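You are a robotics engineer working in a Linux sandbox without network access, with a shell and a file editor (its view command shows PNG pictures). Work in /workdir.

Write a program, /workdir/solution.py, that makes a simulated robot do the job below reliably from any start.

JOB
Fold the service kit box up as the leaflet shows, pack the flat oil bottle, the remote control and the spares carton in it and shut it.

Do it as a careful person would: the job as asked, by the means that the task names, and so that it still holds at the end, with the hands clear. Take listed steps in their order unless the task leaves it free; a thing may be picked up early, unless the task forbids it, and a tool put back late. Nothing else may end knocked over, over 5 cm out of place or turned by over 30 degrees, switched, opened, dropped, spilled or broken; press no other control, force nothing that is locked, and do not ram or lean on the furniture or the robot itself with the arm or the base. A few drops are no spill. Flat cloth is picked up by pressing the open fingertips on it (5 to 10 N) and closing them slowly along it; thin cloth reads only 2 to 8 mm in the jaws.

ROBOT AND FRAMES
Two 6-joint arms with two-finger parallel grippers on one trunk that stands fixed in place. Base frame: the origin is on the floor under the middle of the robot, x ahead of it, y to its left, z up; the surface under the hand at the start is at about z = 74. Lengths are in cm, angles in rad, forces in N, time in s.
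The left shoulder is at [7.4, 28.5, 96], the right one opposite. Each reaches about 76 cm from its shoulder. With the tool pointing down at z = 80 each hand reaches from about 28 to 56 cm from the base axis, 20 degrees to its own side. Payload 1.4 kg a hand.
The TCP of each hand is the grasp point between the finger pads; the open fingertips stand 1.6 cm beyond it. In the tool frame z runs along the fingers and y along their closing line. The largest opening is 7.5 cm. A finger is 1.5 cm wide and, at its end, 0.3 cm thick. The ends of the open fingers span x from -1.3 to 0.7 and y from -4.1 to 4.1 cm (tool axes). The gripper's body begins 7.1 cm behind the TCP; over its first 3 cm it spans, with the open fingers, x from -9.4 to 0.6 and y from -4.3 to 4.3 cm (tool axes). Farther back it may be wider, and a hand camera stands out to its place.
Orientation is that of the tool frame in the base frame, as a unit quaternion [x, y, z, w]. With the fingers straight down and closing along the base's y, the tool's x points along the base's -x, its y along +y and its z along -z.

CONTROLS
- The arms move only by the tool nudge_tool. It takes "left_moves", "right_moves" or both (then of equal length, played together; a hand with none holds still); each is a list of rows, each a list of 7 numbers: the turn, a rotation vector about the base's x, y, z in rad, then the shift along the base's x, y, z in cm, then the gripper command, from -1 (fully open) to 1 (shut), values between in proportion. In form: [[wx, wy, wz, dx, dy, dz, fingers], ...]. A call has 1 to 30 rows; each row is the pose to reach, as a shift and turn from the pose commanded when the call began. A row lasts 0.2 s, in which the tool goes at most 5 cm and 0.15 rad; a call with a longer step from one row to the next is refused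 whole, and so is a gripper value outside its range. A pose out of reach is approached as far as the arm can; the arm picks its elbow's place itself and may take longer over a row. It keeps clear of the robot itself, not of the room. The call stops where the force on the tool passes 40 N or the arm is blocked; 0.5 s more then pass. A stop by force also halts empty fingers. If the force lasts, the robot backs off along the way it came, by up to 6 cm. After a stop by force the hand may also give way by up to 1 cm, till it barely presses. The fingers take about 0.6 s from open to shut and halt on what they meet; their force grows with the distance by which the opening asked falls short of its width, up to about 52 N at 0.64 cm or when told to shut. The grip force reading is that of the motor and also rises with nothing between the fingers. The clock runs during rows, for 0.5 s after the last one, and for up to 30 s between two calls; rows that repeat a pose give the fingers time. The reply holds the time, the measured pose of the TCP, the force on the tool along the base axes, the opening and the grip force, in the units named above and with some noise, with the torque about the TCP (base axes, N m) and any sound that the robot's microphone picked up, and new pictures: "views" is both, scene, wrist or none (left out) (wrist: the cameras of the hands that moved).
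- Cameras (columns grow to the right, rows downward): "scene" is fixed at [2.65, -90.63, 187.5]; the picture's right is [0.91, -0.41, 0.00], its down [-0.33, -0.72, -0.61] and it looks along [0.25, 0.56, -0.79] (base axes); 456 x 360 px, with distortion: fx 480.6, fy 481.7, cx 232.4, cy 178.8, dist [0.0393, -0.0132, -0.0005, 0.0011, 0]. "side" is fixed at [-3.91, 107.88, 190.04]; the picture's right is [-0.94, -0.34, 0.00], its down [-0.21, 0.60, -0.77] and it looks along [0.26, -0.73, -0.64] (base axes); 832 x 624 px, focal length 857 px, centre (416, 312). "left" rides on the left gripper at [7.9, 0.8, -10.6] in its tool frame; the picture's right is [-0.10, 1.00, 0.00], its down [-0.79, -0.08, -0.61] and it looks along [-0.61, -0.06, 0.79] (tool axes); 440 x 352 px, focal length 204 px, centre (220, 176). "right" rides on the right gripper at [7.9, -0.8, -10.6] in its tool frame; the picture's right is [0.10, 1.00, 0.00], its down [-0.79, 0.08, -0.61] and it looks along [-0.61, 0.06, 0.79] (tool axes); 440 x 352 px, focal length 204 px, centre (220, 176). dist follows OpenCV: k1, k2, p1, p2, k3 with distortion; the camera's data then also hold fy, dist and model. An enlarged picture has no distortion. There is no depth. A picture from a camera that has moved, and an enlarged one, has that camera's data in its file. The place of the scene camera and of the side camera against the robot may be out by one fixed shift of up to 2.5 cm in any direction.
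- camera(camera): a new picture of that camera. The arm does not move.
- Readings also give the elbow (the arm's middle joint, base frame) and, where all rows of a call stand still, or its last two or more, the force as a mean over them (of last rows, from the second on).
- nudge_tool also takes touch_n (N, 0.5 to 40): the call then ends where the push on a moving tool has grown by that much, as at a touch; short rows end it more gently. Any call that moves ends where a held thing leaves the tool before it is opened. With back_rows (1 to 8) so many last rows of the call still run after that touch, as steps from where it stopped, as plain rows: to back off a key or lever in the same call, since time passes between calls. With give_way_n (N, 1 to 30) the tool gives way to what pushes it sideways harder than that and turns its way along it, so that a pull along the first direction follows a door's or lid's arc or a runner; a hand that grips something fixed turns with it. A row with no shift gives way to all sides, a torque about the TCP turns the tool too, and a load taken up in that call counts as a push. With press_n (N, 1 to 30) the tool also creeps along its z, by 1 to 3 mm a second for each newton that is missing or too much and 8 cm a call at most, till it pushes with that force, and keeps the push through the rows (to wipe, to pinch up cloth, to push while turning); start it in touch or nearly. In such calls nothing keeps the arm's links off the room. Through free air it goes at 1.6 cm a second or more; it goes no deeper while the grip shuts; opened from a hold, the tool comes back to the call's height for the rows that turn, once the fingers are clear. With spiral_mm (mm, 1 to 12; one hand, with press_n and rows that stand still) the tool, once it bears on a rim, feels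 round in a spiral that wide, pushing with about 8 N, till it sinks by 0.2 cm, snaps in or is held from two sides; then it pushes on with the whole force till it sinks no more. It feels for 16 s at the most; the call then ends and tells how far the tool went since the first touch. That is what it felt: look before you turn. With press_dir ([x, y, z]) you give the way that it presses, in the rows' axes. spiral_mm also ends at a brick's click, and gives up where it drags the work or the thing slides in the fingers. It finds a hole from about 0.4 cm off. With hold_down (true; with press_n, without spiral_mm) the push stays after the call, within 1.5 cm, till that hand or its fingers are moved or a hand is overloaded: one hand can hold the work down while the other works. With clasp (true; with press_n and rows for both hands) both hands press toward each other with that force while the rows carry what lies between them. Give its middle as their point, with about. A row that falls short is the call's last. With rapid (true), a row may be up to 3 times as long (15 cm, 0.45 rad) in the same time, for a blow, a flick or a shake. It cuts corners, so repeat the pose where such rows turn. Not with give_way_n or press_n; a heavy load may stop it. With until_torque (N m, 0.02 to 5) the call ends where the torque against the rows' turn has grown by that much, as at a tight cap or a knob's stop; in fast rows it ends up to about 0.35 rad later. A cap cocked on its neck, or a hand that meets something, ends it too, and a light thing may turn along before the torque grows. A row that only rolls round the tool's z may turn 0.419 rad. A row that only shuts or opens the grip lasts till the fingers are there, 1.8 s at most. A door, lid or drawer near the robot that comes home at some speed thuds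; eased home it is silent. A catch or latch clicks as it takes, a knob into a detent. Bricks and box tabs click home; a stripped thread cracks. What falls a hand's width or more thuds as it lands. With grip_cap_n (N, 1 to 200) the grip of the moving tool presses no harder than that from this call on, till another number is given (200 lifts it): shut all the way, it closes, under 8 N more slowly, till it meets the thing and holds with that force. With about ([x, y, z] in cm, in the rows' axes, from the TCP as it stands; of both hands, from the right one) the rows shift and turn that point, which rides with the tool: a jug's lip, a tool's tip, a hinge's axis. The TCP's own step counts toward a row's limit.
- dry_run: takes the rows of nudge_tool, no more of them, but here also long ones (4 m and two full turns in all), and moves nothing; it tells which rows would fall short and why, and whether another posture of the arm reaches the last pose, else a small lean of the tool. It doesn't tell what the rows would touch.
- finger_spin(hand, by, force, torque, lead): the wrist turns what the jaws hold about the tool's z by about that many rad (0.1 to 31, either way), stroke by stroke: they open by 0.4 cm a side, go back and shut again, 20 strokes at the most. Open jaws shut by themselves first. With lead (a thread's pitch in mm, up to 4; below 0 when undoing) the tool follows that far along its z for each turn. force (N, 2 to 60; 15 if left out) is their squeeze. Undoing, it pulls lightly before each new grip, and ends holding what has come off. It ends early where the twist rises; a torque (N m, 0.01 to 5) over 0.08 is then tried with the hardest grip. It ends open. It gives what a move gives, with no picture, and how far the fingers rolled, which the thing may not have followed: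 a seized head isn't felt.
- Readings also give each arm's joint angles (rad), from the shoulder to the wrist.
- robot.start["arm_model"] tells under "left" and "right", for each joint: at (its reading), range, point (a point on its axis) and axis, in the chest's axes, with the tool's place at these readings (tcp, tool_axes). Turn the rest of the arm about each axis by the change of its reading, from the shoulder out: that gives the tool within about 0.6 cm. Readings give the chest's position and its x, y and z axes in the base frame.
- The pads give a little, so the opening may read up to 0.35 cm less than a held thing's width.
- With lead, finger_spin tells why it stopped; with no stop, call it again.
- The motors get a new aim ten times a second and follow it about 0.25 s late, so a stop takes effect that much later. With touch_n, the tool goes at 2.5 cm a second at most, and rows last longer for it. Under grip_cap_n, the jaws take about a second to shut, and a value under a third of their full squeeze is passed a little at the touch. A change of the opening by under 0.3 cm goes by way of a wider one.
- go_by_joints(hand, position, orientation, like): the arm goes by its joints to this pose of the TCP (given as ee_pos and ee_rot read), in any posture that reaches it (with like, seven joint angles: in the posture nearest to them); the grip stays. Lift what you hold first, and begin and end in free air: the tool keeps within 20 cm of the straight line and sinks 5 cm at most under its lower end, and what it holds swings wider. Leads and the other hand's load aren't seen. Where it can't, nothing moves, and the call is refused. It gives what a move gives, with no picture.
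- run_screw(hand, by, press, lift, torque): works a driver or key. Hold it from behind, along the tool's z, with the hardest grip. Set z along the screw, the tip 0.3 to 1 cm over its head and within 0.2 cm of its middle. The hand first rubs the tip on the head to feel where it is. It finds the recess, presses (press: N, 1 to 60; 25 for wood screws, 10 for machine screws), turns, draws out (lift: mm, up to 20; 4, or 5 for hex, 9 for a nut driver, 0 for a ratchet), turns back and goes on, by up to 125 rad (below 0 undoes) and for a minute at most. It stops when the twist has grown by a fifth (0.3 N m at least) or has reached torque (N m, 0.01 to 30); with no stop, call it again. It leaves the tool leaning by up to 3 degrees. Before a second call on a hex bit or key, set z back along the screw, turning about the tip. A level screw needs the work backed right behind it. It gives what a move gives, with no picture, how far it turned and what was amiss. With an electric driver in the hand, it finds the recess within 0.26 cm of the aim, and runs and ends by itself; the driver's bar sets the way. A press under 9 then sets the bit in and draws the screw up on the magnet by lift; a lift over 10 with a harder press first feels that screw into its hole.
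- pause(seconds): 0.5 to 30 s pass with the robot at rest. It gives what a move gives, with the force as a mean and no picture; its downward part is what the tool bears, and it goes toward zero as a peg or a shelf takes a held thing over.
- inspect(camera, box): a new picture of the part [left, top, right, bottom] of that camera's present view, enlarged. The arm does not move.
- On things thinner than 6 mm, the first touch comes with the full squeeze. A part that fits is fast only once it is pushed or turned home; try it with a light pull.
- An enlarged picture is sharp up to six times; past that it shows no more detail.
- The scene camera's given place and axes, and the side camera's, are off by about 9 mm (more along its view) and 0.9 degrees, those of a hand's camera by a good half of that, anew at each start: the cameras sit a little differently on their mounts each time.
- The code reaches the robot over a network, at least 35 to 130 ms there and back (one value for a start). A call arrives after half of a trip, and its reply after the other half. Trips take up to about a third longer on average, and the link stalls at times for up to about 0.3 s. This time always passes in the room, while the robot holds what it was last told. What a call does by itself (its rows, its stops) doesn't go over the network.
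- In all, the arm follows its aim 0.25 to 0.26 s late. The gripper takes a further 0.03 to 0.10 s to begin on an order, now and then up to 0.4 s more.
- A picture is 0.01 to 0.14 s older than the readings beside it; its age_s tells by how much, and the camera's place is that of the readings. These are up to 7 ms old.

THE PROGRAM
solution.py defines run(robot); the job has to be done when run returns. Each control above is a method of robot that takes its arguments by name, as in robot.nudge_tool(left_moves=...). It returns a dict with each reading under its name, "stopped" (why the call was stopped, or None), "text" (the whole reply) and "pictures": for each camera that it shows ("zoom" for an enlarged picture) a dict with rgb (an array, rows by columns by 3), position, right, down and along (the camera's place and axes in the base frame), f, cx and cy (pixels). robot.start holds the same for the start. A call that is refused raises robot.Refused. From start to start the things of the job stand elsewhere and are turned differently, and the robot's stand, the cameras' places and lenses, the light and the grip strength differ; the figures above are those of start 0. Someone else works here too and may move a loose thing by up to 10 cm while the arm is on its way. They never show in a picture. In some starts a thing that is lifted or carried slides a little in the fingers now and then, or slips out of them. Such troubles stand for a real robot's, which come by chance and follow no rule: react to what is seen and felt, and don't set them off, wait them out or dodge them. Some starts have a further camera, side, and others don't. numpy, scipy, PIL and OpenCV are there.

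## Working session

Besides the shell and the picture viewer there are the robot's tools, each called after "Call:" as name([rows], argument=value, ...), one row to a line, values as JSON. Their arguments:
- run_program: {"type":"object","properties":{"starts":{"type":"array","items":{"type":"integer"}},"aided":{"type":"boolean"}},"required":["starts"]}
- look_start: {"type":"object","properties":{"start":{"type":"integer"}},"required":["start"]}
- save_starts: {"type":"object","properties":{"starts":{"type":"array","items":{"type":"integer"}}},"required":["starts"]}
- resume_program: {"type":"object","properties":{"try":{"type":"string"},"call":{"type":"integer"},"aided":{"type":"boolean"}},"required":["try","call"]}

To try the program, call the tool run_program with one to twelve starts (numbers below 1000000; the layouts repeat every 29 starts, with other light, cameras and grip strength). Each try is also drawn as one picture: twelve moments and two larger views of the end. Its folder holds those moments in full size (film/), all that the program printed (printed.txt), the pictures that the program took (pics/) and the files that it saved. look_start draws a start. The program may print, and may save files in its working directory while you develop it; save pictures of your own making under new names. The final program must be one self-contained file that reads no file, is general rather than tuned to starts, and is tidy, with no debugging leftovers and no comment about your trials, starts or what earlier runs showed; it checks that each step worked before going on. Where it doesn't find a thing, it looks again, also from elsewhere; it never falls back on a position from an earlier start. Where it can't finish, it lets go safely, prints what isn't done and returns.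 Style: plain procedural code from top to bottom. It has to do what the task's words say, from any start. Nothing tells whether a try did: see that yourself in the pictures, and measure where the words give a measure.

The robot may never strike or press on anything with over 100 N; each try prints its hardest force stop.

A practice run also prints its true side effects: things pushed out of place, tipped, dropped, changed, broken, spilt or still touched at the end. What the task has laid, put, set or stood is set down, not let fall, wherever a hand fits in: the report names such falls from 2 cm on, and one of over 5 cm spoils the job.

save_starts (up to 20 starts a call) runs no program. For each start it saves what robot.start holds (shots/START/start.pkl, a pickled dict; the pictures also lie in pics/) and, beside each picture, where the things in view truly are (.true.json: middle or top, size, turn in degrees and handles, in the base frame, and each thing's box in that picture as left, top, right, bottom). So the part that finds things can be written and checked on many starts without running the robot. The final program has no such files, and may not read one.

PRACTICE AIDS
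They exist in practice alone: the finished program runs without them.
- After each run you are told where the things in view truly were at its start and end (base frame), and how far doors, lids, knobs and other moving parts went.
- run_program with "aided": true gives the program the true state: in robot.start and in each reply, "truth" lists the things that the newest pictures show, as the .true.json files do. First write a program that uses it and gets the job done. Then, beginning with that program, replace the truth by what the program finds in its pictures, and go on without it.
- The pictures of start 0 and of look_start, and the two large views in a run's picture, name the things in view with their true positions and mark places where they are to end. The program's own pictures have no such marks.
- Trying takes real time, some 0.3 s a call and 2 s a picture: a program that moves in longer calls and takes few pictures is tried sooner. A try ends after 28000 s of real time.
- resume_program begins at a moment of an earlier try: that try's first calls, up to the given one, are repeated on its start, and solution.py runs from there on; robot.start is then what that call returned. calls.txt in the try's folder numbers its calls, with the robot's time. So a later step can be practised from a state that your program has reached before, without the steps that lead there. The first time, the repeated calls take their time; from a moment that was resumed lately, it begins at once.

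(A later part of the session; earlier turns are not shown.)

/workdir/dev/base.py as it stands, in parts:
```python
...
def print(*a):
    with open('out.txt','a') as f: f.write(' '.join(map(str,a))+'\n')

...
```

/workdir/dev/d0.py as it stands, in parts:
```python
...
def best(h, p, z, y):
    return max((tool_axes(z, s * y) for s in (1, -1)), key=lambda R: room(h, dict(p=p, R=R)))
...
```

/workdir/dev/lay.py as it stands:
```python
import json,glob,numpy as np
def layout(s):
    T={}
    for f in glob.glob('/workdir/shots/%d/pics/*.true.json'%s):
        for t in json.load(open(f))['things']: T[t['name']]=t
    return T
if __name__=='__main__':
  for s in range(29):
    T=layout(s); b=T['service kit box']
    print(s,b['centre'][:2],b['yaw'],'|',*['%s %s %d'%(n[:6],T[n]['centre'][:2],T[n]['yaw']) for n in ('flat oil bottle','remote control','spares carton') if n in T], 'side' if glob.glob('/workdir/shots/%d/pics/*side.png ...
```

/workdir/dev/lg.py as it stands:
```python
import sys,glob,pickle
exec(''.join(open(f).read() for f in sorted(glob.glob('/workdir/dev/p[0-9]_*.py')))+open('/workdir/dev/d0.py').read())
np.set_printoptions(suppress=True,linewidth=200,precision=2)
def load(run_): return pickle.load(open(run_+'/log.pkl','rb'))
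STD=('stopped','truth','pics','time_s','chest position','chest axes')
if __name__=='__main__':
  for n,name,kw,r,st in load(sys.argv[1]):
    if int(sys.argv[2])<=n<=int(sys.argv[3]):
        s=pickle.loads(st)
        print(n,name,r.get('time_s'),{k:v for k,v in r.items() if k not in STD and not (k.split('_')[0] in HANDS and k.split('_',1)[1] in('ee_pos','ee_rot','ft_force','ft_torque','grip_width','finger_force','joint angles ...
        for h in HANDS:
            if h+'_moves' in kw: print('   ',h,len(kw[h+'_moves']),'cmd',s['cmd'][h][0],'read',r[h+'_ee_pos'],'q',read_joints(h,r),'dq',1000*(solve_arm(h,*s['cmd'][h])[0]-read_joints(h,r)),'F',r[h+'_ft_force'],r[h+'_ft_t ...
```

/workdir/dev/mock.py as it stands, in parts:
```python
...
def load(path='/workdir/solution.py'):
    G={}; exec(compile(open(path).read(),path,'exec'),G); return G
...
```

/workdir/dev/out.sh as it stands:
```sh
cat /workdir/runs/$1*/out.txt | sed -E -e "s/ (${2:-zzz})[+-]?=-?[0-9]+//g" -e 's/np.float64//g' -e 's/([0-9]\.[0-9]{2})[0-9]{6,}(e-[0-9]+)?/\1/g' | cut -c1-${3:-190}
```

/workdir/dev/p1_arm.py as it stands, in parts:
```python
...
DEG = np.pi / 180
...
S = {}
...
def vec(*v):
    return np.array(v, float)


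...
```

```bash
cd /workdir; sh dev/out.sh 055 'front|top|inner|side|ear|rear' 170 | grep -v "^\[[0-9]*\]  R .*w 0.22" | head -150
```

```text
[417] [74.27] [0.74 0.78 0.02] [39.54 -6.02  0.03] 10.8
[417] stroke wing+ left [21, (0.09), 1] 34 18 inside 2.72 rests 10.8
[422]  L 7.0,21.0,0.3 miss -0.15,-0.17,-0.39 tilt -1,5 w 6.12 10N f -1.3,0.0,-18.0 F 2.8,0.0,15.8 wing+=11 wing-=91 box [38.9, -6.8, 74.2] 1.0 t0
[423]  L 7.0,21.0,0.3 miss 0.17,-0.29,-0.35 tilt 11,4 w 5.48 9N f -1.3,0.0,-18.0 F 4.6,0.5,16.1 wing+=29 wing-=91
[424]  L 7.0,21.0,0.3 miss 0.69,-0.43,-0.50 tilt 24,4 w 3.7 10N f -1.3,0.0,-18.0 F 4.9,1.5,12.2 wing+=34 wing-=91 box [38.4, -7.0, 74.2] 1.0 t0
[427]  L 7.0,21.0,7.3 miss -0.00,0.17,-0.18 tilt 10,6 w 7.48 0N f 0.0,0.0,0.0 F -1.2,0.6,-0.9 wing+=17 wing-=91 box [38.0, -7.3, 74.2] 2.0 t0
[427] stroke wing+ left [21, (0.19), 1] 34 21 inside 2.82 rests 16.6
[433]  L 6.9,21.0,0.3 miss 0.09,-0.58,-0.31 tilt 0,10 w 5.76 11N f -1.5,0.0,-21.0 F 2.3,-0.5,19.7 wing+=17 wing-=91
[434]  L 6.9,21.0,0.3 miss 0.45,-0.68,-0.29 tilt 11,9 w 5.38 8N f -1.5,0.0,-21.0 F 3.3,-0.4,20.3 wing+=33 wing-=91
[435]  L 6.9,21.0,0.3 miss 0.74,-0.71,-0.41 tilt 23,10 w 4.4 6N f -1.5,0.0,-21.0 F 5.3,0.0,17.5 wing+=47 wing-=91 box [37.9, -7.3, 74.2] 2.0 t0
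[436]  L 6.9,21.0,0.3 miss 1.17,-0.86,-0.49 tilt 35,10 w 3.56 12N f -1.5,0.0,-21.0 F 7.1,0.8,15.4 wing+=52 wing-=91 box [37.8, -7.5, 74.2] 3.0 t0
[439]  L 6.9,21.0,7.3 miss 0.07,0.32,-0.20 tilt 10,12 w 7.48 0N f 0.0,0.0,0.0 F 0.2,0.5,-1.2 wing+=28 wing-=91 box [37.5, -7.7, 74.2] 4.0 t0
[439] stroke wing+ left [21, (0.19), 1] 34 21 inside 3.11 rests 27.6
[446]  L 6.6,21.0,0.3 miss -0.09,-0.50,-0.30 tilt -0,10 w 6.0 6N f -1.5,0.0,-21.0 F 2.1,0.1,19.5 wing+=28 wing-=91
[447]  L 6.6,21.0,0.3 miss 0.64,-0.71,-0.28 tilt 12,9 w 4.76 8N f -1.5,0.0,-21.0 F 3.1,1.2,18.6 wing+=45 wing-=91
[448]  L 6.6,21.0,0.3 miss 1.33,-0.85,-0.37 tilt 25,9 w 3.36 12N f -1.5,0.0,-21.0 F 6.2,0.7,16.5 flap=1 wing+=54 wing-=91 box [37.2, -7.9, 74.2] 4.0 t0
[449]  L 6.6,21.0,0.3 miss 1.23,-0.96,-0.27 tilt 35,10 w 3.32 9N f -1.5,0.0,-21.0 F 7.4,0.2,16.1 flap=1 wing+=65 wing-=91 box [37.1, -8.1, 74.2] 5.0 t0
[452]  L 6.6,21.0,7.3 miss 0.16,0.11,-0.04 tilt 10,12 w 7.5 0N f 0.0,0.0,0.0 F 0.2,-0.2,-1.9 flap=1 wing+=36 wing-=91 box [36.7, -8.3, 74.2] 6.0 t0
[452] drag right ('side-', 0, (1.11), 1)
[462]  R -7.7,2.0,9.2 miss 0.10,0.07,0.16 tilt 1,0 w 4.02 0N f 0.0,0.0,0.0 F -0.8,-0.6,-1.5 wing-=91 box [39.2, -7.0, 74.2] 0.0 t0
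[462] stroke wing+ left [21, (0.09), 1] 20.79 21 inside 3.43 rests 36.2
[470]  L 6.3,21.0,0.3 miss -1.02,-0.27,-0.38 tilt -2,5 w 4.18 5N f -1.5,-0.0,-21.0 F 0.8,0.3,17.7 flap=1 wing+=68 wing-=91 box [39.3, -7.0, 74.2] 0.0 t0
[471]  L 6.3,21.0,0.3 miss -0.09,-0.43,-0.36 tilt 6,4 w 2.88 13N f -1.5,-0.0,-21.0 F 3.3,0.3,18.5 flap=1 wing+=97 wing-=91
[472]  L 6.3,21.0,0.3 miss 0.97,-0.51,-0.22 tilt 15,3 w 1.64 6N f -1.5,-0.0,-21.0 F 4.1,1.2,16.9 flap=1 wing+=107 wing-=91
[473]  L 6.3,21.0,0.3 miss 1.17,-0.58,-0.53 tilt 22,3 w 0.24 18N f -1.5,-0.0,-21.0 F 6.2,1.3,14.0 flap=1 wing+=112 wing-=91 box [39.0, -7.3, 74.2] 1.0 t0
[474]  L 6.3,21.0,0.3 miss 1.17,-0.58,-0.53 tilt 22,3 w 0.24 18N f -1.5,-0.0,-21.0 F 6.1,1.2,14.2 flap=1 wing+=112 wing-=91
[476]  L 6.3,21.0,7.3 miss 0.11,0.14,-0.06 tilt 10,6 w 7.48 0N f 0.0,0.0,0.0 F 1.2,0.1,-2.0 flap=1 wing+=63 wing-=91 box [38.3, -7.6, 74.2] 2.0 t0
[476] stroke wing+ left [21, (-1.11), 1] 15.78 21 inside 3.6 rests 62.9
[483]  L 6.1,21.0,0.3 miss -0.88,-0.21,-0.34 tilt -2,-1 w 3.08 11N f -1.5,-0.0,-21.0 F 1.6,-0.7,18.4 flap=1 wing+=89 wing-=91
[484]  L 6.1,21.0,0.3 miss 0.53,-0.31,-0.23 tilt 6,-2 w 3.0 14N f -1.5,-0.0,-21.0 F 4.4,-0.2,17.3 flap=1 wing+=98 wing-=91
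[485]  L 6.1,21.0,0.3 miss 0.31,-0.29,-0.25 tilt 10,-2 w 2.92 9N f -1.5,-0.0,-21.0 F 4.6,-0.1,17.2 flap=1 wing+=106 wing-=91
[486]  L 6.1,21.0,0.3 miss 0.62,-0.39,-0.21 tilt 17,-1 w 1.92 4N f -1.5,-0.0,-21.0 F 4.2,-0.1,16.0 flap=1 wing+=128 wing-=91
[487]  L 6.1,21.0,0.3 miss 0.73,-0.49,-0.45 tilt 17,-2 w 0.22 29N f -1.5,-0.0,-21.0 F 5.3,-0.0,14.2 flap=1 wing+=108 wing-=91 box [37.7, -8.0, 74.2] 4.0 t0
[489]  L 6.1,21.0,7.3 miss 0.09,0.09,0.09 tilt 10,0 w 7.48 0N f 0.0,0.0,0.0 F 0.4,-0.2,-0.4 flap=1 wing+=67 wing-=91 box [37.0, -8.2, 74.2] 5.0 t0
[489] drag right ('side-', 0, (1.11), 1)
[499]  R -8.0,1.9,9.2 miss 0.15,-0.05,0.08 tilt 0,0 w 4.02 0N f 0.0,0.0,0.0 F 0.5,-1.1,-0.5 wing-=91 box [39.1, -6.8, 74.2] 0.0 t0
[499] stroke flap left [0, 0, 1] 28 21 inside 2.78 rests 0.7
[506]  L 0.0,26.5,0.2 miss -0.09,0.49,-0.41 tilt -0,-1 w 6.54 11N f 0.0,-1.5,-21.0 F -0.2,2.3,19.9 wing+=67 wing-=91 box [39.1, -6.4, 74.2] 0.0 t0
[507]  L 0.0,25.5,0.3 miss -0.09,0.23,-0.46 tilt -1,7 w 6.44 14N f 0.0,-1.5,-21.0 F -1.4,3.3,18.6 flap=15 wing+=67 wing-=91
[508]  L 0.0,25.5,0.3 miss -0.07,0.61,-0.50 tilt -0,19 w 5.3 7N f 0.0,-1.5,-21.0 F 0.6,3.0,15.5 flap=32 wing+=67 wing-=91
[509]  L 0.0,25.5,0.3 miss -0.22,2.00,-0.80 tilt -1,32 w 3.6 17N f 0.0,-1.5,-21.0 F 0.0,6.4,17.0 flap=36 wing+=67 wing-=91 box [39.2, -6.6, 74.2] 0.0 t0
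[512]  L 0.0,25.5,7.3 miss 0.05,0.29,-0.18 tilt -0,10 w 7.48 0N f 0.0,0.0,0.0 F 0.1,0.4,-0.8 flap=17 wing+=67 wing-=91 box [39.1, -8.3, 74.1] 0.0 t0
[512] stroke flap left [0, (-1.11), 1] 34 21 inside 2.94 rests 16.6
[519]  L 0.0,25.3,0.3 miss 0.03,0.11,-0.42 tilt -0,-0 w 6.52 9N f -0.0,-1.5,-21.0 F -1.0,2.9,18.4 flap=18 wing+=67 wing-=91 box [39.1, -8.3, 74.2] 0.0 t0
[520]  L 0.0,25.3,0.3 miss -0.02,0.07,-0.46 tilt -0,11 w 5.78 8N f -0.0,-1.5,-21.0 F 0.1,2.7,17.1 flap=37 wing+=67 wing-=91
[521]  L 0.0,25.3,0.3 miss -0.11,1.05,-0.76 tilt -0,25 w 3.56 10N f -0.0,-1.5,-21.0 F -0.5,3.9,16.7 flap=44 wing+=67 wing-=91 box [39.1, -8.9, 74.2] 0.0 t0
[524]  L 0.0,25.3,7.3 miss 0.30,0.06,0.26 tilt 0,10 w 7.48 0N f 0.0,0.0,0.0 F -0.1,-0.2,-0.5 flap=21 wing+=67 wing-=91 box [39.0, -10.0, 74.1] 0.0 t0
[524] stroke flap left [0, (-1.11), 1] 34 21 inside 3.04 rests 21.1
[529]  L -0.0,25.2,0.3 miss -0.22,0.06,-0.43 tilt -1,0 w 6.4 11N f -0.0,-1.5,-21.0 F -1.3,2.4,18.9 flap=22 wing+=67 wing-=91 box [39.0, -10.0, 74.2] 0.0 t0
[530]  L -0.0,25.2,0.3 miss -0.13,0.15,-0.48 tilt -0,12 w 5.62 8N f -0.0,-1.5,-21.0 F -1.7,2.6,19.1 flap=42 wing+=67 wing-=91
[531]  L -0.0,25.2,0.3 miss -0.22,1.25,-0.66 tilt -1,26 w 3.44 9N f -0.0,-1.5,-21.0 F 0.2,5.1,14.9 flap=51 wing+=67 wing-=91 box [39.0, -10.5, 74.2] 0.0 t0
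[534]  L -0.0,25.2,7.3 miss 0.03,0.19,-0.06 tilt -0,10 w 7.5 0N f 0.0,0.0,0.0 F -0.5,-0.1,-0.9 flap=25 wing+=67 wing-=91 box [38.9, -11.7, 74.2] 0.0 t0
[534] stroke flap left [0, (-1.11), 1] 34 21 inside 3.16 rests 25.4
[541]  L -0.0,25.1,0.3 miss -0.18,0.05,-0.42 tilt -1,-0 w 6.44 9N f 0.0,-1.5,-21.0 F -0.4,2.1,19.7 flap=26 wing+=67 wing-=91
[542]  L -0.0,25.1,0.3 miss -0.16,0.11,-0.41 tilt -0,11 w 5.5 8N f 0.0,-1.5,-21.0 F -1.0,1.8,19.6 flap=47 wing+=67 wing-=91
[543]  L -0.0,25.1,0.3 miss -0.28,1.30,-0.71 tilt -1,25 w 3.28 8N f 0.0,-1.5,-21.0 F -1.6,5.6,17.4 flap=57 wing+=67 wing-=91 box [38.9, -12.3, 74.2] 0.0 t0
[546]  L -0.0,25.1,7.3 miss 0.17,0.23,0.07 tilt 0,10 w 7.48 0N f 0.0,0.0,0.0 F -0.8,-0.6,-0.2 flap=30 wing+=67 wing-=91 box [38.9, -13.2, 74.2] 0.0 t0
[546] stroke flap left [0, (-1.11), 1] 34 21 inside 3.31 rests 30.0
[553]  L -0.0,25.0,0.3 miss -0.08,-0.00,-0.42 tilt -0,-0 w 6.4 10N f 0.0,-1.5,-21.0 F -0.0,2.2,19.3 flap=31 wing+=67 wing-=91
[554]  L -0.0,25.0,0.3 miss -0.00,-0.49,-0.52 tilt 0,11 w 3.88 2N f 0.0,-1.5,-21.0 F -1.2,2.2,17.6 flap=76 wing+=67 wing-=91
[557]  L -0.0,25.0,7.3 miss 0.21,0.16,0.21 tilt 0,10 w 7.5 0N f 0.0,0.0,0.0 F -0.5,0.0,0.0 flap=58 wing+=67 wing-=91 box [38.7, -14.8, 74.2] 0.0 t0
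[559] lid peek flap=58 wing-=91
[559] drag right ('side-', 0, (1.11), 1)
[567]  R -9.7,7.8,9.2 miss 0.19,-0.14,0.19 tilt 1,0 w 4.02 0N f 0.0,0.0,0.0 F -0.4,-0.2,-1.2 flap=58 wing-=91 box [39.1, -7.3, 74.2] 0.0 t0
[567] raise left (0, (-0.44), 1, -30, 60) hold [ 0.  -3.   0.3] [ 0.04  0.03 -1.  ]
[573]  L -0.0,29.4,1.7 miss 0.25,-0.09,0.34 tilt 29,-30 w 4.0 0N f 0.0,0.0,0.0 F -0.7,0.5,1.5 flap=58 wing-=91 box [39.1, -7.3, 74.1] 0.0 t0
[574]  L -0.0,28.9,1.1 miss 0.00,0.09,0.01 tilt 29,-29 w 0.42 0N f 0.0,0.0,0.0 F 0.1,0.6,0.9 flap=61 wing-=91
[575]  L 0.0,25.6,11.3 miss 0.10,-0.18,0.26 tilt 26,-3 w 0.24 25N f -0.0,-0.1,1.7 F 1.4,0.7,-1.7 back=23 lid=12 flap=51 wing-=91
[576]  L -0.0,17.7,18.6 miss 0.31,-0.35,0.08 tilt 29,26 w 0.24 26N f 0.0,-0.9,1.4 F 0.5,2.0,-1.9 back=52 lid=12 flap=51 wing-=91
[578]  L 0.0,25.6,11.3 miss 0.11,-0.04,0.31 tilt 26,-3 w 0.24 26N f 0.0,0.0,0.0 F 0.9,-0.9,-0.6 back=30 lid=2 flap=54 wing-=91
[580]  L -2.2,25.8,18.8 miss 0.13,-0.14,0.40 tilt 26,-3 w 4.04 0N f 0.0,0.0,0.0 F -0.7,1.1,-1.8 back=23 flap=54 wing-=91
[583]  peek back=23 flap=54 wing+=67 wing-=91
[583] carry oil bottle right (1, -1, (1.11), 0)
[588]  R 3.2,-32.6,0.5 miss 0.00,-0.06,0.00 tilt 0,-0 w 6.36 0N f 0.0,0.0,0.0 F -1.2,0.4,0.0 back=23 flap=54 wing+=67 wing-=91
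[589]  R 3.2,-32.6,0.5 miss -0.16,0.01,-0.29 tilt -0,0 w 3.78 17N f 0.0,0.0,0.0 F -0.7,0.4,0.5 back=23 flap=54 wing+=67 wing-=91
[590]  R 3.2,-32.6,10.5 miss -0.08,0.20,-0.10 tilt 0,0 w 3.78 17N f 0.0,0.0,0.0 F 0.6,-1.7,-1.4 back=23 flap=54 wing+=67 wing-=91
[595]  R -5.9,0.0,0.8 miss -0.01,0.07,-0.08 tilt -0,-0 w 3.76 16N f 0.0,0.0,-3.0 F -0.2,-1.1,4.0 back=23 flap=54 wing-=91
[596]  R -5.9,0.0,0.8 miss -0.02,-0.02,-0.13 tilt 0,-0 w 4.76 0N f 0.0,0.0,0.0 F -0.2,-0.5,0.2 back=23 flap=54 wing-=91
[597]  R -5.9,0.0,10.8 miss 0.10,-0.13,0.30 tilt 0,-0 w 4.76 0N f 0.0,0.0,0.0 F 0.5,-0.1,-1.6 back=23 flap=54 wing-=91
[597] carry remote control right (-1, -1, (1.11), 0)
[602]  R -9.1,-27.6,0.5 miss -0.19,-0.04,-0.06 tilt -0,-0 w 6.24 0N f 0.0,0.0,0.0 F -0.7,0.4,0.5 flap=54 wing+=67 wing-=91
[603]  R -9.1,-27.6,0.5 miss -0.33,0.00,-0.30 tilt -0,0 w 3.56 16N f 0.0,0.0,0.0 F 0.1,0.2,0.6 flap=54 wing+=67 wing-=91
[604]  R -9.1,-27.6,10.5 miss 0.08,0.01,-0.02 tilt 1,0 w 3.56 17N f 0.0,0.0,0.0 F 0.0,0.1,-0.8 back=23 flap=54 wing+=67 wing-=91
[610]  R 5.9,-0.0,0.8 miss 0.01,0.12,0.09 tilt 0,-0 w 3.56 16N f 0.0,0.0,-3.0 F 1.1,0.6,5.4 back=23 flap=54 wing+=67
[611]  R 5.9,-0.0,0.8 miss -0.02,0.04,0.00 tilt 0,-0 w 4.62 0N f 0.0,0.0,0.0 F 1.0,0.4,-0.0 back=23 flap=54 wing+=67
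[612]  R 5.9,-0.0,10.8 miss 0.07,-0.18,0.22 tilt 0,-0 w 4.62 0N f 0.0,0.0,0.0 F 0.2,-0.3,-0.6 back=23 flap=54 wing+=67
[612] carry spares carton left (1, 1, (1.11), 0)
[618]  L -10.2,35.3,0.5 miss -0.04,-0.10,1.14 tilt 0,-0 w 6.98 0N f 0.0,0.0,0.0 F -0.7,1.4,17.9 back=23 flap=54 wing+=67 wing-=91
[619]  L -10.2,35.3,0.5 miss -0.32,-0.66,1.13 tilt -1,-2 w 0.0 3N f 0.0,0.0,0.0 F -0.9,1.4,15.9 back=23 flap=54 wing+=67 wing-=91
[620]  L -10.2,35.3,10.5 miss 0.30,-0.13,0.10 tilt 1,-0 w 0.0 1N f 0.0,0.0,0.0 F -0.4,-0.1,-0.9 back=23 flap=54 wing+=67 wing-=91
[627]  L 0.0,3.0,0.8 miss -0.15,-0.06,-0.31 tilt -1,-0 w 0.0 2N f 0.0,0.0,-3.0 F -0.6,-0.1,0.7 back=23
[628]  L 0.0,3.0,0.8 miss -0.14,-0.15,-0.32 tilt -1,-0 w 5.36 0N f 0.0,0.0,0.0 F 0.7,-0.8,0.0 back=22 box [39.3, -7.2, 74.1] 0.0 t0
[629]  L 0.0,3.0,10.8 miss 0.19,-0.15,0.55 tilt 0,-1 w 5.36 0N f 0.0,0.0,0.0 F -1.8,1.7,0.2 back=22 wing-=91
[631]  peek flap=54 wing-=91
[631] lower left (0.25, (-0.89), -0.25) hold [-6.   -7.95  5.1 ] [-0.19  0.44 -0.88] [0.89 0.46 0.04]
[634]  R -6.0,-8.0,5.1 miss -0.01,-0.01,0.04 tilt -11,25 w 0.0 42N f 0.0,0.0,-12.0 F 0.3,-1.8,16.2 back=22 flap=54
[637]  L -0.0,13.3,17.2 miss 0.46,-0.73,0.85 tilt 2,-22 w 0.0 45N f 0.0,-1.9,0.5 F -1.3,2.0,-0.7 back=70 lid=9 flap=58 wing+=67 wing-=91 box [39.3, -7.3, 74.2] 0.0 t1
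[638]  L 0.0,2.5,16.2 miss 0.17,-0.37,0.72 tilt 1,-21 w 0.0 45N f 0.0,-1.8,-0.9 F -1.6,2.2,0.3 back=90 lid=26 flap=58 wing+=67 wing-=91 box [39.3, -7.2, 74.2] 0.0 t0
[639]  L -0.0,-0.8,11.5 miss 0.14,-0.12,2.69 tilt 1,-22 w 0.0 45N f 0.0,-1.1,-1.6 F 0.0,1.8,7.4 back=91 lid=43 flap=58 wing+=62 wing-=91 box [39.3, -7.2, 74.1] 0.0 t0
[641] tuck (0.45, (0.60), 0.75) [(0.13), (0.17), (0.2)] [ 0.01  0.75 -0.66] [array([-0.00,  0.07, -1.72]), array([-0.1628059 , 10.1534694 , -3.69]), array([-0.17, 10.6255
[642]  R 0.0,-9.4,16.1 miss -0.26,0.21,-0.03 tilt 3,48 w 0.0 41N f 0.0,0.0,0.0 F 1.5,-0.6,0.0 back=91 lid=50 flap=58 wing+=46 wing-=91
[643]  R 0.0,-7.0,12.1 miss -0.40,0.52,-0.23 tilt 2,49 w 0.0 41N f 0.0,2.1,-2.6 F -0.4,-0.7,2.4 back=91 lid=51 flap=85 wing+=44 wing-=91
[644] post (0.05, (-0.89), -0.25) [(0.34), (0.34)] [-0.12 -0.22 -0.97]
[645]  L 0.0,11.3,8.1 miss 0.27,-0.21,0.64 tilt -6,-14 w 0.0 46N f 0.0,0.0,0.0 F 0.8,0.2,0.6 back=90 lid=51 flap=85 wing+=43 wing-=91
[650]  L -0.0,8.8,0.1 miss 0.12,-0.26,-0.27 tilt -6,-13 w 0.0 45N f -0.0,-4.0,-20.0 F -0.8,4.1,21.1 back=90 lid=51 flap=86 wing-=91
[651]  R 0.0,-7.0,11.3 miss -0.34,0.71,-0.12 tilt 2,49 w 0.0 41N f 0.0,3.8,-3.2 F 0.2,-2.1,1.7 back=90 lid=52 flap=95 wing-=91
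[652]  R 0.0,-6.9,10.0 miss -0.32,0.89,0.21 tilt 2,50 w 0.0 41N f 0.1,4.6,-2.8 F 0.8,-1.6,2.5 back=90 lid=52 flap=105 wing-=91 box [39.3, -7.1, 74.1] 0.0 t0
[653]  R 0.0,-6.7,9.0 miss -0.80,1.19,-0.23 tilt 0,50 w 0.0 41N f 0.2,4.9,-2.4 F 0.3,-1.1,0.2 back=62 lid=30 wing-=91 box [38.8, -10.4, 74.1] -3.0 t0
[654]  R -0.0,-6.6,7.9 miss -0.17,0.95,0.35 tilt 2,50 w 0.0 42N f 0.6,2.1,0.1 F -0.7,1.5,0.7 back=62 lid=30 wing-=91 box [38.8, -10.5, 74.1] -3.0 t0
[655]  R -0.0,-6.7,6.8 miss -0.02,0.63,0.53 tilt 3,50 w 0.0 41N f 0.5,0.1,1.3 F 0.4,0.4,1.1 back=62 lid=30 wing-=91
[656]  R -0.0,-6.9,5.8 miss 0.14,0.32,0.60 tilt 3,49 w 0.0 41N f 0.4,-0.9,1.8 F 0.3,1.0,0.2 back=62 lid=30 wing-=91
[657]  R -0.0,-7.0,5.0 miss 0.03,0.21,0.34 tilt 3,49 w 0.0 41N f 0.4,-1.1,1.5 F -0.9,1.0,0.8 back=62 lid=30 wing-=91
[658]  peek back=62 lid=30 wing-=91
[659]  R -0.0,-8.5,5.6 miss -0.20,0.36,0.06 tilt 3,49 w 0.0 41N f 0.0,0.0,0.0 F -0.3,-0.1,-0.4 back=62 lid=30 wing-=91
[660]  peek back=62 lid=30 wing-=91
[661]  R -0.0,-9.0,11.0 miss -0.31,0.36,-0.08 tilt 3,49 w 0.0 41N f 0.0,0.0,0.0 F -1.0,0.2,-1.4 back=62 lid=30 wing+=52 wing-=91
[662]  R -0.0,-4.5,7.5 miss -0.36,0.28,0.09 tilt 2,48 w 0.0 41N f 0.0,0.0,0.0 F -0.0,-0.1,1.0 back=62 lid=30 wing-=91
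[663]  R -0.0,-4.5,6.5 miss -0.51,-0.26,-1.00 tilt 2,46 w 0.0 42N f 0.0,0.0,-3.0 F -0.3,0.2,0.7 back=62 lid=30 wing-=91
[664]  R -0.0,-4.5,5.7 miss -0.29,-0.26,-0.77 tilt 3,46 w 0.0 41N f 0.3,-0.5,-1.3 F 0.4,0.5,0.7 back=62 lid=30 wing-=91
[665]  R -0.0,-4.5,5.1 miss -0.41,-0.09,-0.53 tilt 2,47 w 0.0 42N f 0.5,-0.7,-0.0 F -1.5,-0.4,0.5 back=62 lid=30 wing-=91
[666]  R -0.0,-4.5,4.9 miss -0.10,-0.00,-0.19 tilt 3,48 w 0.0 42N f 0.7,-1.1,0.9 F -0.8,-0.8,0.9 back=62 lid=30 wing-=91
[667]  R -0.0,-4.5,4.9 miss -0.14,-0.01,-0.27 tilt 3,48 w 0.0 42N f 0.8,-1.3,1.3 F -0.1,0.0,0.5 back=62 lid=30 wing-=91
[669]  L -0.0,10.6,9.1 miss 0.05,0.11,0.11 tilt -7,-13 w 0.0 45N f 0.0,0.0,0.0 F 0.2,-0.0,-1.2 back=55 lid=30 flap=59 wing+=52 wing-=91
[670]  R 0.0,-5.0,9.0 miss -0.09,0.14,-0.11 tilt 3,48 w 0.0 41N f 0.0,0.0,0.0 F 1.5,0.7,-1.4 back=55 lid=30 flap=59 wing+=52 wing-=91
[672]  peek lid=28 flap=59 wing-=91
[674]  peek lid=28 flap=59 wing-=91
```

```bash
cd /workdir && cat > tmp/scan.py <<'E'
import sys,pickle,time
sys.path.insert(0,'dev')
from mock import load
import numpy as np
G=load(); S=G['S']; vec=G['vec']; DEG=G['DEG']
L=pickle.load(open('runs/053_start7/log.pkl','rb')); S.update(pickle.loads(L[-1][4])); S['reply']=L[-1][3]
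G['say']=lambda *a: None
class Done(Exception): pass
def pair(way, options, cost, spots, force, *changes, shared=None):
    force=FORCE
    aim,natural,ranked,OTHER,gap,arm_balls,swept,above,away_from=[G[k] for k in 'aim natural ranked OTHER gap arm_balls swept above away_from'.split()]
    def holding(hand, spot, lean, roll, swing):
        return [aim(spots[spot][1], natural(hand, spots[spot][1], lean, roll, swing), f=-force * G['Z'])]
    card=G['card_balls'](*changes); best=(-9,None)
    for hand in G['HANDS']:
        works = ranked(hand, way, options, cost)[:24]
        holds = works and ranked(OTHER[hand], holding,(range(len(spots)), (0.05, 0.25, 0.45, 0.7), np.arange(-1.6, 1.7, 0.8), (-0.5, -0.25, 0, 0.25, 0.5)),lambda *o:0)
        holds=[(h[1],swept(OTHER[hand],h[2]),h[2][0]) for h in holds if gap(arm_balls(OTHER[hand],h[2][0]),away_from(card,h[2][0]['p']))>1]
        for m,o,goals in works:
            busy=swept(hand,goals+[above(hand,goals[0],7),above(hand,goals[-1],7)])
            for ho,st,hg in holds:
                g=gap(busy,st)
                if g>best[0]: best=(g,(hand[0],np.round(o,2).tolist(),np.round(ho,2).tolist()))
    raise Done(best)
G['choose_pair']=pair
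FORCE=17
bs=G['base_spots']
for x,y,a in eval(sys.argv[1]):
    S['est']['box']=vec(x,y,a*DEG); out=[]
    for name,places,spots,ang in (('wing+',(19,22,25),bs((-1,2),(14.5,17),0,0),148),('wing-',(19,22,25),bs((1,4),(14.5,17),0,0),148),('flap',(-4,0,4),bs((-5,0,5),(19,),0,0),92)):
        for n in ('wing+','wing-','flap'): S['est'][n]=vec(0)
        S['est'][name]=vec(14*DEG)
        try: G['push_over'](name,places,spots,ang,1,(8,11,13))
        except Done as d: out.append('%s %.1f %s'%(name,*d.args[0]))
    print(x,y,a,' | '.join(out),flush=True)
E
(timeout 560 python3 tmp/scan.py "[(x,y,a) for x,y in ((39,-7),(39,-13)) for a in (0,20,40,-20)]" > tmp/s1.txt &  timeout 560 python3 tmp/scan.py "[(x,y,a) for x,y in ((35,-7),(43,-10)) for a in (0,20,40,60)]" > tmp/s2.txt; wait); cat tmp/s1.txt tmp/s2.txt
```

```text
39 -7 0 wing+ 7.5 ('l', [25.0, -0.2, -0.3, -1.0], [0.0, 0.45, -1.6, -0.25]) | wing- 4.1 ('l', [22.0, -0.2, 0.3, -1.0], [2.0, 0.25, 0.0, 0.5]) | flap 6.8 ('l', [4.0, -0.2, 0.15, 1.0], [0.0, 0.45, -1.6, -0.25])
39 -7 20 wing+ 2.4 ('l', [25.0, -0.2, -0.15, 1.0], [0.0, 0.45, -1.6, 0.25]) | wing- -7.3 ('l', [19.0, -0.06, -0.6, -1.0], [1.0, 0.05, -0.8, -0.5]) | flap 7.6 ('l', [4.0, -0.2, 0.3, 1.0], [0.0, 0.45, -1.6, 0.25])
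39 -7 40 wing+ 0.8 ('l', [25.0, -0.2, 0.15, 1.0], [0.0, 0.45, -1.6, 0.25]) | wing- -9.0 None | flap 4.9 ('l', [4.0, -0.2, 0.6, 1.0], [1.0, 0.45, -1.6, 0.5])
39 -7 -20 wing+ -9.0 None | wing- 7.1 ('l', [25.0, -0.2, 0.0, 1.0], [3.0, 0.45, 0.0, 0.5]) | flap 4.1 ('l', [4.0, -0.2, -0.15, 1.0], [0.0, 0.45, -1.6, -0.5])
39 -13 0 wing+ 8.2 ('l', [25.0, -0.2, -0.3, -1.0], [0.0, 0.7, -1.6, -0.25]) | wing- 3.2 ('l', [25.0, -0.2, 0.15, -1.0], [3.0, 0.25, 0.0, 0.5]) | flap 6.6 ('l', [4.0, -0.2, 0.15, 1.0], [0.0, 0.45, -1.6, -0.25])
39 -13 20 wing+ 2.5 ('l', [25.0, -0.2, -0.15, 1.0], [2.0, 0.45, 1.6, 0.0]) | wing- -8.3 ('l', [22.0, -0.06, -0.6, -1.0], [3.0, 0.7, -0.8, -0.5]) | flap 8.2 ('l', [4.0, -0.2, 0.3, 1.0], [0.0, 0.45, -1.6, 0.5])
39 -13 40 wing+ 2.3 ('l', [22.0, -0.2, -0.15, 1.0], [1.0, 0.7, -1.6, 0.5]) | wing- -9.0 None | flap 5.3 ('l', [4.0, -0.2, 0.6, 1.0], [1.0, 0.7, -1.6, 0.5])
39 -13 -20 wing+ -0.2 ('r', [19.0, -0.13, 0.6, -1.0], [1.0, 0.45, -1.6, -0.5]) | wing- 8.0 ('l', [25.0, -0.2, 0.0, 1.0], [2.0, 0.25, 0.0, 0.5]) | flap 5.4 ('l', [-4.0, -0.2, -0.3, 1.0], [2.0, 0.45, 0.8, 0.5])
35 -7 0 wing+ 6.9 ('l', [25.0, -0.2, -0.15, -1.0], [0.0, 0.45, -1.6, -0.25]) | wing- 8.9 ('l', [25.0, -0.06, 0.3, 1.0], [2.0, 0.25, 0.0, 0.5]) | flap 6.4 ('l', [4.0, -0.2, 0.15, 1.0], [0.0, 0.45, -1.6, 0.0])
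35 -7 20 wing+ 3.1 ('l', [25.0, -0.2, -0.15, 1.0], [0.0, 0.45, 0.8, 0.25]) | wing- -9.0 None | flap 4.5 ('l', [4.0, -0.2, 0.6, 1.0], [1.0, 0.45, -1.6, 0.25])
35 -7 40 wing+ -0.9 ('l', [25.0, -0.2, 0.3, 1.0], [0.0, 0.25, -1.6, 0.5]) | wing- -9.0 None | flap -9.0 None
35 -7 60 wing+ -5.7 ('l', [19.0, -0.13, 0.6, 1.0], [2.0, 0.45, 0.0, 0.25]) | wing- -9.0 None | flap -9.0 None
43 -10 0 wing+ 6.4 ('l', [25.0, -0.13, -0.3, -1.0], [0.0, 0.45, -1.6, -0.25]) | wing- 3.2 ('l', [25.0, -0.2, 0.15, -1.0], [2.0, 0.25, 0.8, 0.25]) | flap 7.4 ('l', [4.0, -0.2, 0.15, 1.0], [0.0, 0.45, -1.6, -0.5])
43 -10 20 wing+ 4.0 ('l', [25.0, -0.2, -0.3, 1.0], [0.0, 0.7, -1.6, -0.25]) | wing- 3.0 ('r', [19.0, -0.2, -0.45, 1.0], [3.0, 0.05, 0.0, -0.5]) | flap 8.0 ('l', [4.0, -0.2, 0.3, 1.0], [0.0, 0.45, -1.6, 0.5])
43 -10 40 wing+ 3.6 ('l', [25.0, -0.2, -0.15, 1.0], [0.0, 0.7, 0.8, 0.0]) | wing- 3.0 ('r', [19.0, -0.13, -0.6, -1.0], [2.0, 0.05, -0.8, -0.5]) | flap 7.3 ('l', [4.0, -0.2, 0.45, 1.0], [0.0, 0.25, -1.6, 0.5])
43 -10 60 wing+ 0.8 ('l', [22.0, -0.2, 0.0, 1.0], [0.0, 0.45, -1.6, 0.5]) | wing- 2.9 ('r', [19.0, -0.13, -0.6, -1.0], [2.0, 0.45, -1.6, -0.5]) | flap -9.0 None
```

```bash
cd /workdir && ls runs/055_start7/*.png | wc -l; cat dev/mont.py; python3 dev/mont.py 3 560 runs/055_start7/c439_left.png runs/055_start7/c462_right.png runs/055_start7/c557_left.png runs/055_start7/c597_right.png runs/055_start7/c629_left.png runs/055_start7/c580_left.png
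```

```text
105
import sys,cv2,numpy as np,glob,os
def mont(fs,out='tmp/a.png',cols=3,w=520,gamma=0.75):
    ims=[]
    for f in fs:
        i=cv2.imread(f) if isinstance(f,str) else f
        i=cv2.resize(i,(w,int(w*0.78)),interpolation=cv2.INTER_AREA if i.shape[1]>w else cv2.INTER_CUBIC)
        i=np.clip((i/255.)**gamma*255,0,255).astype('u1')
        if isinstance(f,str): cv2.putText(i,os.path.basename(f)[:-4],(4,16),0,0.5,(0,255,255),1)
        ims.append(i)
    while len(ims)%cols: ims.append(ims[0]*0)
    cv2.imwrite(out,np.vstack([np.hstack(ims[i:i+cols]) for i in range(0,len(ims),cols)]))
if __name__=='__main__':
    mont(sys.argv[3:],cols=int(sys.argv[1]),w=int(sys.argv[2]))
```

View /workdir/tmp/a.png

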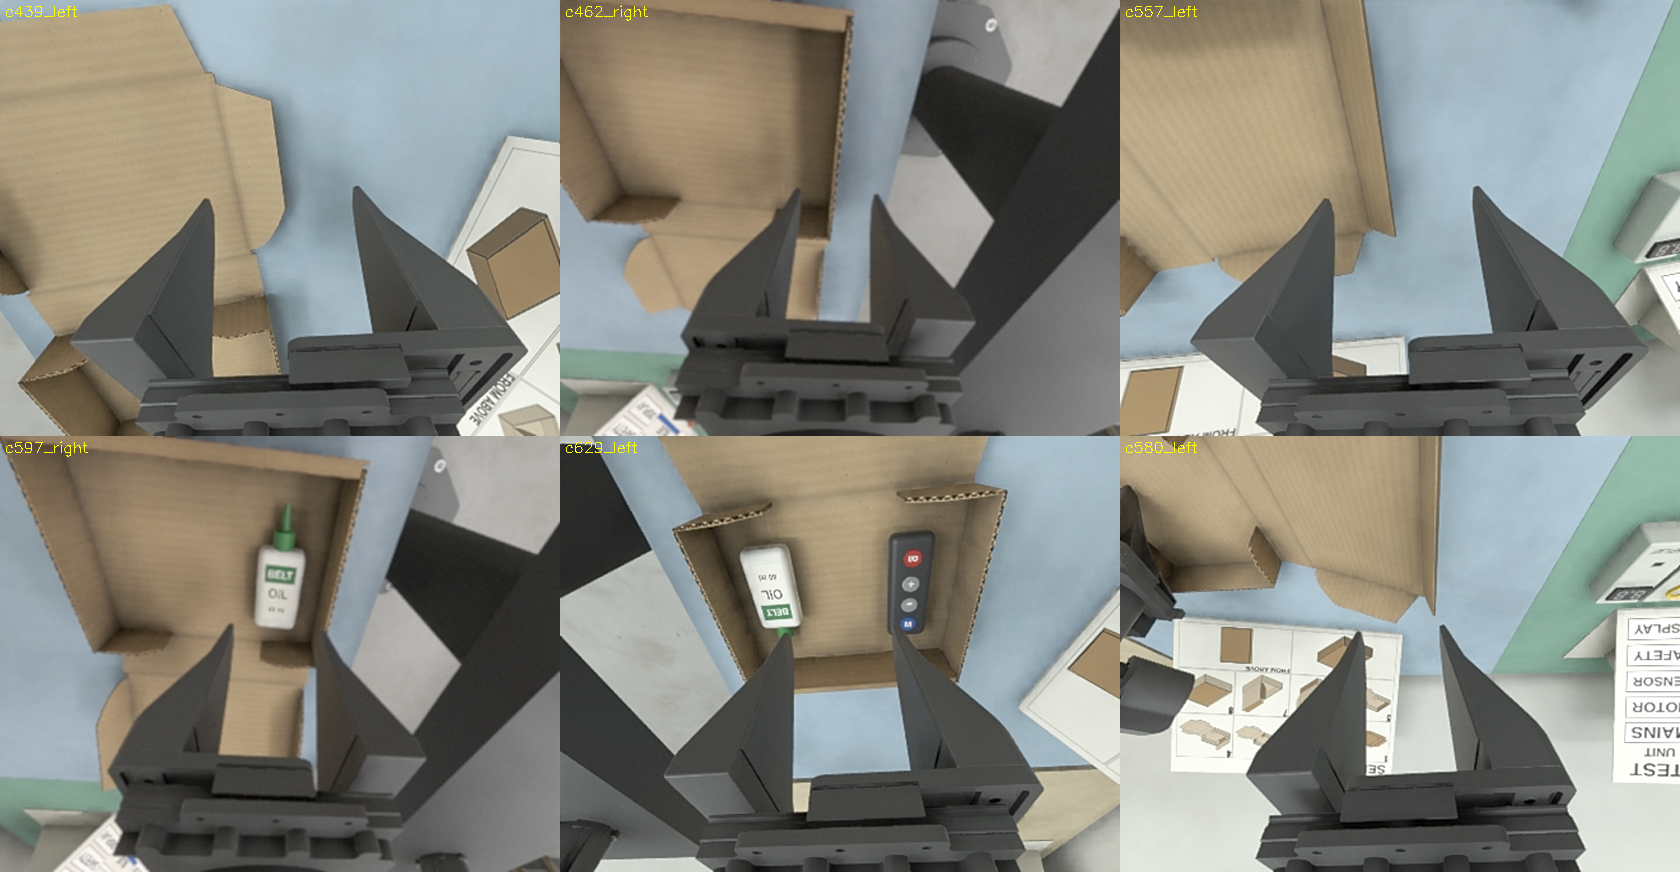

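```bash
cd /workdir && cat dev/lay.py; python3 dev/lay.py; python3 - <<'E'
import sys; sys.path.insert(0,'dev')
from lay import layout
print([ (k,v.get('centre'),v.get('size'),v.get('yaw')) for k,v in layout(7).items() if 'box' not in v['name']])
E
cat dev/top.py
```

```text
import json,glob,numpy as np
def layout(s):
    T={}
    for f in glob.glob('/workdir/shots/%d/pics/*.true.json'%s):
        for t in json.load(open(f))['things']: T[t['name']]=t
    return T
if __name__=='__main__':
  for s in range(29):
    T=layout(s); b=T['service kit box']
    print(s,b['centre'][:2],b['yaw'],'|',*['%s %s %d'%(n[:6],T[n]['centre'][:2],T[n]['yaw']) for n in ('flat oil bottle','remote control','spares carton') if n in T], 'side' if glob.glob('/workdir/shots/%d/pics/*side.png'%s) else '')
0 [48.9, -0.1] -176.0 | flat o [38.3, -40.5] 87 remote [55.2, -41.3] 37 spares [33.4, 19.7] 76 side
1 [47.8, 7.6] 152.0 | flat o [37.1, -31.6] -77 remote [54.3, -29.3] 152 spares [39.7, 40.6] -98 side
2 [40.8, -7.7] -23.0 | flat o [50.7, -31.5] -105 remote [65.4, -14.6] 118 spares [32.8, 39.2] -15 side
3 [46.6, -1.6] 11.0 | flat o [39.4, -27.7] 108 remote [56.3, -26.2] -169 spares [48.0, 41.8] 125 side
4 [46.8, 1.0] -4.0 | flat o [44.3, -25.2] 159 remote [76.1, -19.7] -80 spares [48.8, 39.9] -19 side
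5 [44.8, -10.8] -5.0 | flat o [35.2, -37.0] 23 remote [65.1, -43.8] -157 spares [34.3, 33.0] 34 side
6 [48.4, -14.9] -3.0 | flat o [48.4, -36.0] 0 remote [58.5, -37.7] -82 spares [30.1, 27.9] -66 side
7 [41.3, -7.9] -10.0 | flat o [42.3, -39.9] 101 remote [30.0, -34.9] -107 spares [30.3, 27.5] -177 side
8 [46.2, -12.2] 16.0 | flat o [32.3, -36.2] -27 remote [57.0, -36.5] 95 spares [37.7, 32.2] -124 side
9 [41.1, -7.5] -7.0 | flat o [39.0, -33.7] -113 remote [55.6, -32.0] 30 spares [44.3, 31.9] 162 side
10 [45.5, -19.4] -30.0 | flat o [43.0, -46.3] 85 remote [64.0, -44.0] 3 spares [52.6, 27.1] -137 side
11 [33.7, -17.7] -24.0 | flat o [41.4, -55.2] 158 remote [54.9, -40.0] 40 spares [40.1, 21.8] -42 side
12 [39.0, -18.0] -34.0 | flat o [25.2, -40.1] 148 remote [58.5, -38.9] -55 spares [56.5, 19.2] 0 side
13 [41.3, -12.5] 5.0 | flat o [47.3, -35.9] -123 remote [70.9, -25.4] 51 spares [64.3, 30.0] -40 side
14 [47.6, -1.7] -3.0 | flat o [28.5, -24.2] 167 remote [38.6, -27.3] 150 spares [34.5, 36.1] 168 side
15 [47.0, -3.3] 10.0 | flat o [45.6, -27.3] 63 remote [63.9, -25.0] -162 spares [72.3, 28.3] -117 side
16 [49.7, -14.3] 5.0 | flat o [41.7, -41.0] 180 remote [53.2, -39.0] 79 spares [49.3, 28.2] -173 side
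17 [45.3, -8.2] -7.0 | flat o [37.4, -34.8] -87 remote [60.0, -34.1] 91 spares [36.9, 25.2] -63 side
18 [47.5, -9.7] 22.0 | flat o [41.0, -34.3] -98 remote [65.9, -32.5] 118 spares [60.0, 38.2] -22 side
19 [38.1, 8.0] 169.0 | flat o [37.4, -36.7] -6 remote [53.7, -28.5] -50 spares [51.4, 33.3] -1 side
20 [43.0, -7.5] 20.0 | flat o [37.0, -33.1] 134 remote [64.7, -29.6] -19 spares [41.6, 41.1] -154 side
21 [51.2, -11.6] 32.0 | flat o [44.4, -39.0] -172 remote [69.2, -38.4] -81 spares [49.0, 27.9] 100 side
22 [41.1, 8.3] -173.0 | flat o [66.3, -25.1] -105 remote [48.2, -31.6] 36 spares [39.1, 35.6] 65 side
23 [38.4, -16.5] -4.0 | flat o [30.4, -47.3] 116 remote [46.7, -41.6] -79 spares [46.7, 23.0] -159 side
24 [46.2, -6.3] -14.0 | flat o [50.8, -44.7] -162 remote [49.3, -32.3] -111 spares [52.9, 37.3] 112 side
25 [50.3, -16.5] 1.0 | flat o [38.0, -40.3] -55 remote [58.1, -43.2] -102 spares [52.1, 20.9] -111 side
26 [52.7, 5.4] 33.0 | flat o [48.0, -24.1] 152 remote [60.8, -22.4] 107 spares [71.5, 45.0] 120 side
27 [37.8, -1.9] 20.0 | flat o [40.1, -39.2] -120 remote [61.6, -24.4] 15 spares [56.7, 36.7] -85 side
28 [44.3, -2.1] -14.0 | flat o [41.6, -30.6] 89 remote [33.3, -23.2] 75 spares [41.1, 36.1] 19 side
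[('flat oil bottle', [42.3, -39.9, 75.0], [3.8, 10.7, 2.0], 101.0), ('remote control', [30.0, -34.9, 74.8], [3.6, 9.6, 1.7], -107.0), ('spares carton', [30.3, 27.5, 75.0], [4.4, 6.6, 2.0], -177.0)]
import sys; sys.path.insert(0,'/workdir/dev')
from lg import *
from mont import mont
def top(p,z,ext,Sc):
    v=take_view('scene',p)
    xs=np.arange(ext[1],ext[0],-1/Sc); ys=np.arange(ext[3],ext[2],-1/Sc)
    Yg,Xg=np.meshgrid(ys,xs); uv=project(v,(v['at'],v['axes']),np.stack([Xg,Yg,Xg*0+z],-1)).astype('f4')
    o=cv2.remap(np.ascontiguousarray(v['rgb'][:,:,::-1]),uv[...,0],uv[...,1],cv2.INTER_LINEAR)
    for x in range(-20,121,10):
        for y in range(-70,71,10): cv2.circle(o,(int((ext[3]-y)*Sc),int((ext[1]-x)*Sc)),2 if (x%50==0 and y==0) else 1,(0,0,255),-1)
    return o
if __name__=='__main__':
    ims=[]
    for s in (1,7,15,16,17,18,19,21,22,23,24,27):
        st=pickle.load(open(f'shots/{s}/start.pkl','rb')); o=top(st['pictures']['side'],74,(10,105,-60,60),3.3); cv2.putText(o,str(s),(4,16),0,.6,(0,255,255),2); ims.append(o)
    cv2.imwrite('tmp/a.png',np.vstack([np.hstack(ims[i:i+4]) for i in (0,4,8)]))
    st=pickle.load(open('shots/0/start.pkl','rb'))
    def ray(c,u,v):
        p=st['pictures'][c]; return p['position'],unit(picture_axes(p)@vec((u-p['cx'])/p['f'],(v-p['cy'])/p['f'],1))
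    for z in (88,89.3,91):
        for u,v in ((438,571),(570,238),(619,617),(655,256)):
            o,d=ray('side',u,v); print(z,o+d*(z-o[2])/d[2],end=' ')
        print()
    o,d=ray('side',438,571); P=o+d*(89.3-o[2])/d[2]
    o,d=ray('side',438,599); print('under',o+d*np.linalg.norm((P-o)[:2])/np.linalg.norm(d[:2]))
    # leaflet, start 0
    B=[]
    for u,v in ((251,351),(337,238)):
        o,d=ray('side',u,v); B.append(o+d*(74-o[2])/d[2]); print('foot',B[-1])
    e=unit(B[1]-B[0]); o,d=ray('side',161,228); print('top',o+d*((B[0]-o)@e)/(d@e))
```

```bash
cd /workdir && cat > tmp/tv.py <<'E'
import sys,pickle; sys.path.insert(0,'/workdir/dev')
from mock import load
import numpy as np, cv2
G=load(); 
def top(p,z,ext,Sc):
    v=G['take_view']('scene',p)
    xs=np.arange(ext[1],ext[0],-1/Sc); ys=np.arange(ext[3],ext[2],-1/Sc)
    Yg,Xg=np.meshgrid(ys,xs); uv=G['project'](v,(v['at'],v['axes']),np.stack([Xg,Yg,Xg*0+z],-1)).astype('f4')
    o=cv2.remap(np.ascontiguousarray(v['rgb'][:,:,::-1]),uv[...,0],uv[...,1],cv2.INTER_LINEAR)
    o=(255*(o/255.)**0.8).astype('u1')
    for x in range(10,101,10):
        for y in range(-50,51,10): cv2.circle(o,(int((ext[3]-y)*Sc),int((ext[1]-x)*Sc)),2 if (x%30==0 and y==0) else 1,(0,0,255),-1)
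    return o
ims=[]
for s in range(29):
    st=pickle.load(open(f'/workdir/shots/{s}/start.pkl','rb')); o=top(st['pictures']['side' if len(sys.argv)<2 else sys.argv[1]],74,(10,85,-55,50),3.0); cv2.putText(o,str(s),(4,16),0,.6,(0,255,255),2); ims.append(o)
ims.append(ims[0]*0)
cv2.imwrite('/workdir/tmp/a.png',np.vstack([np.hstack(ims[i:i+5]) for i in range(0,30,5)]))
E
python3 tmp/tv.py
```

```text
(no output)
```

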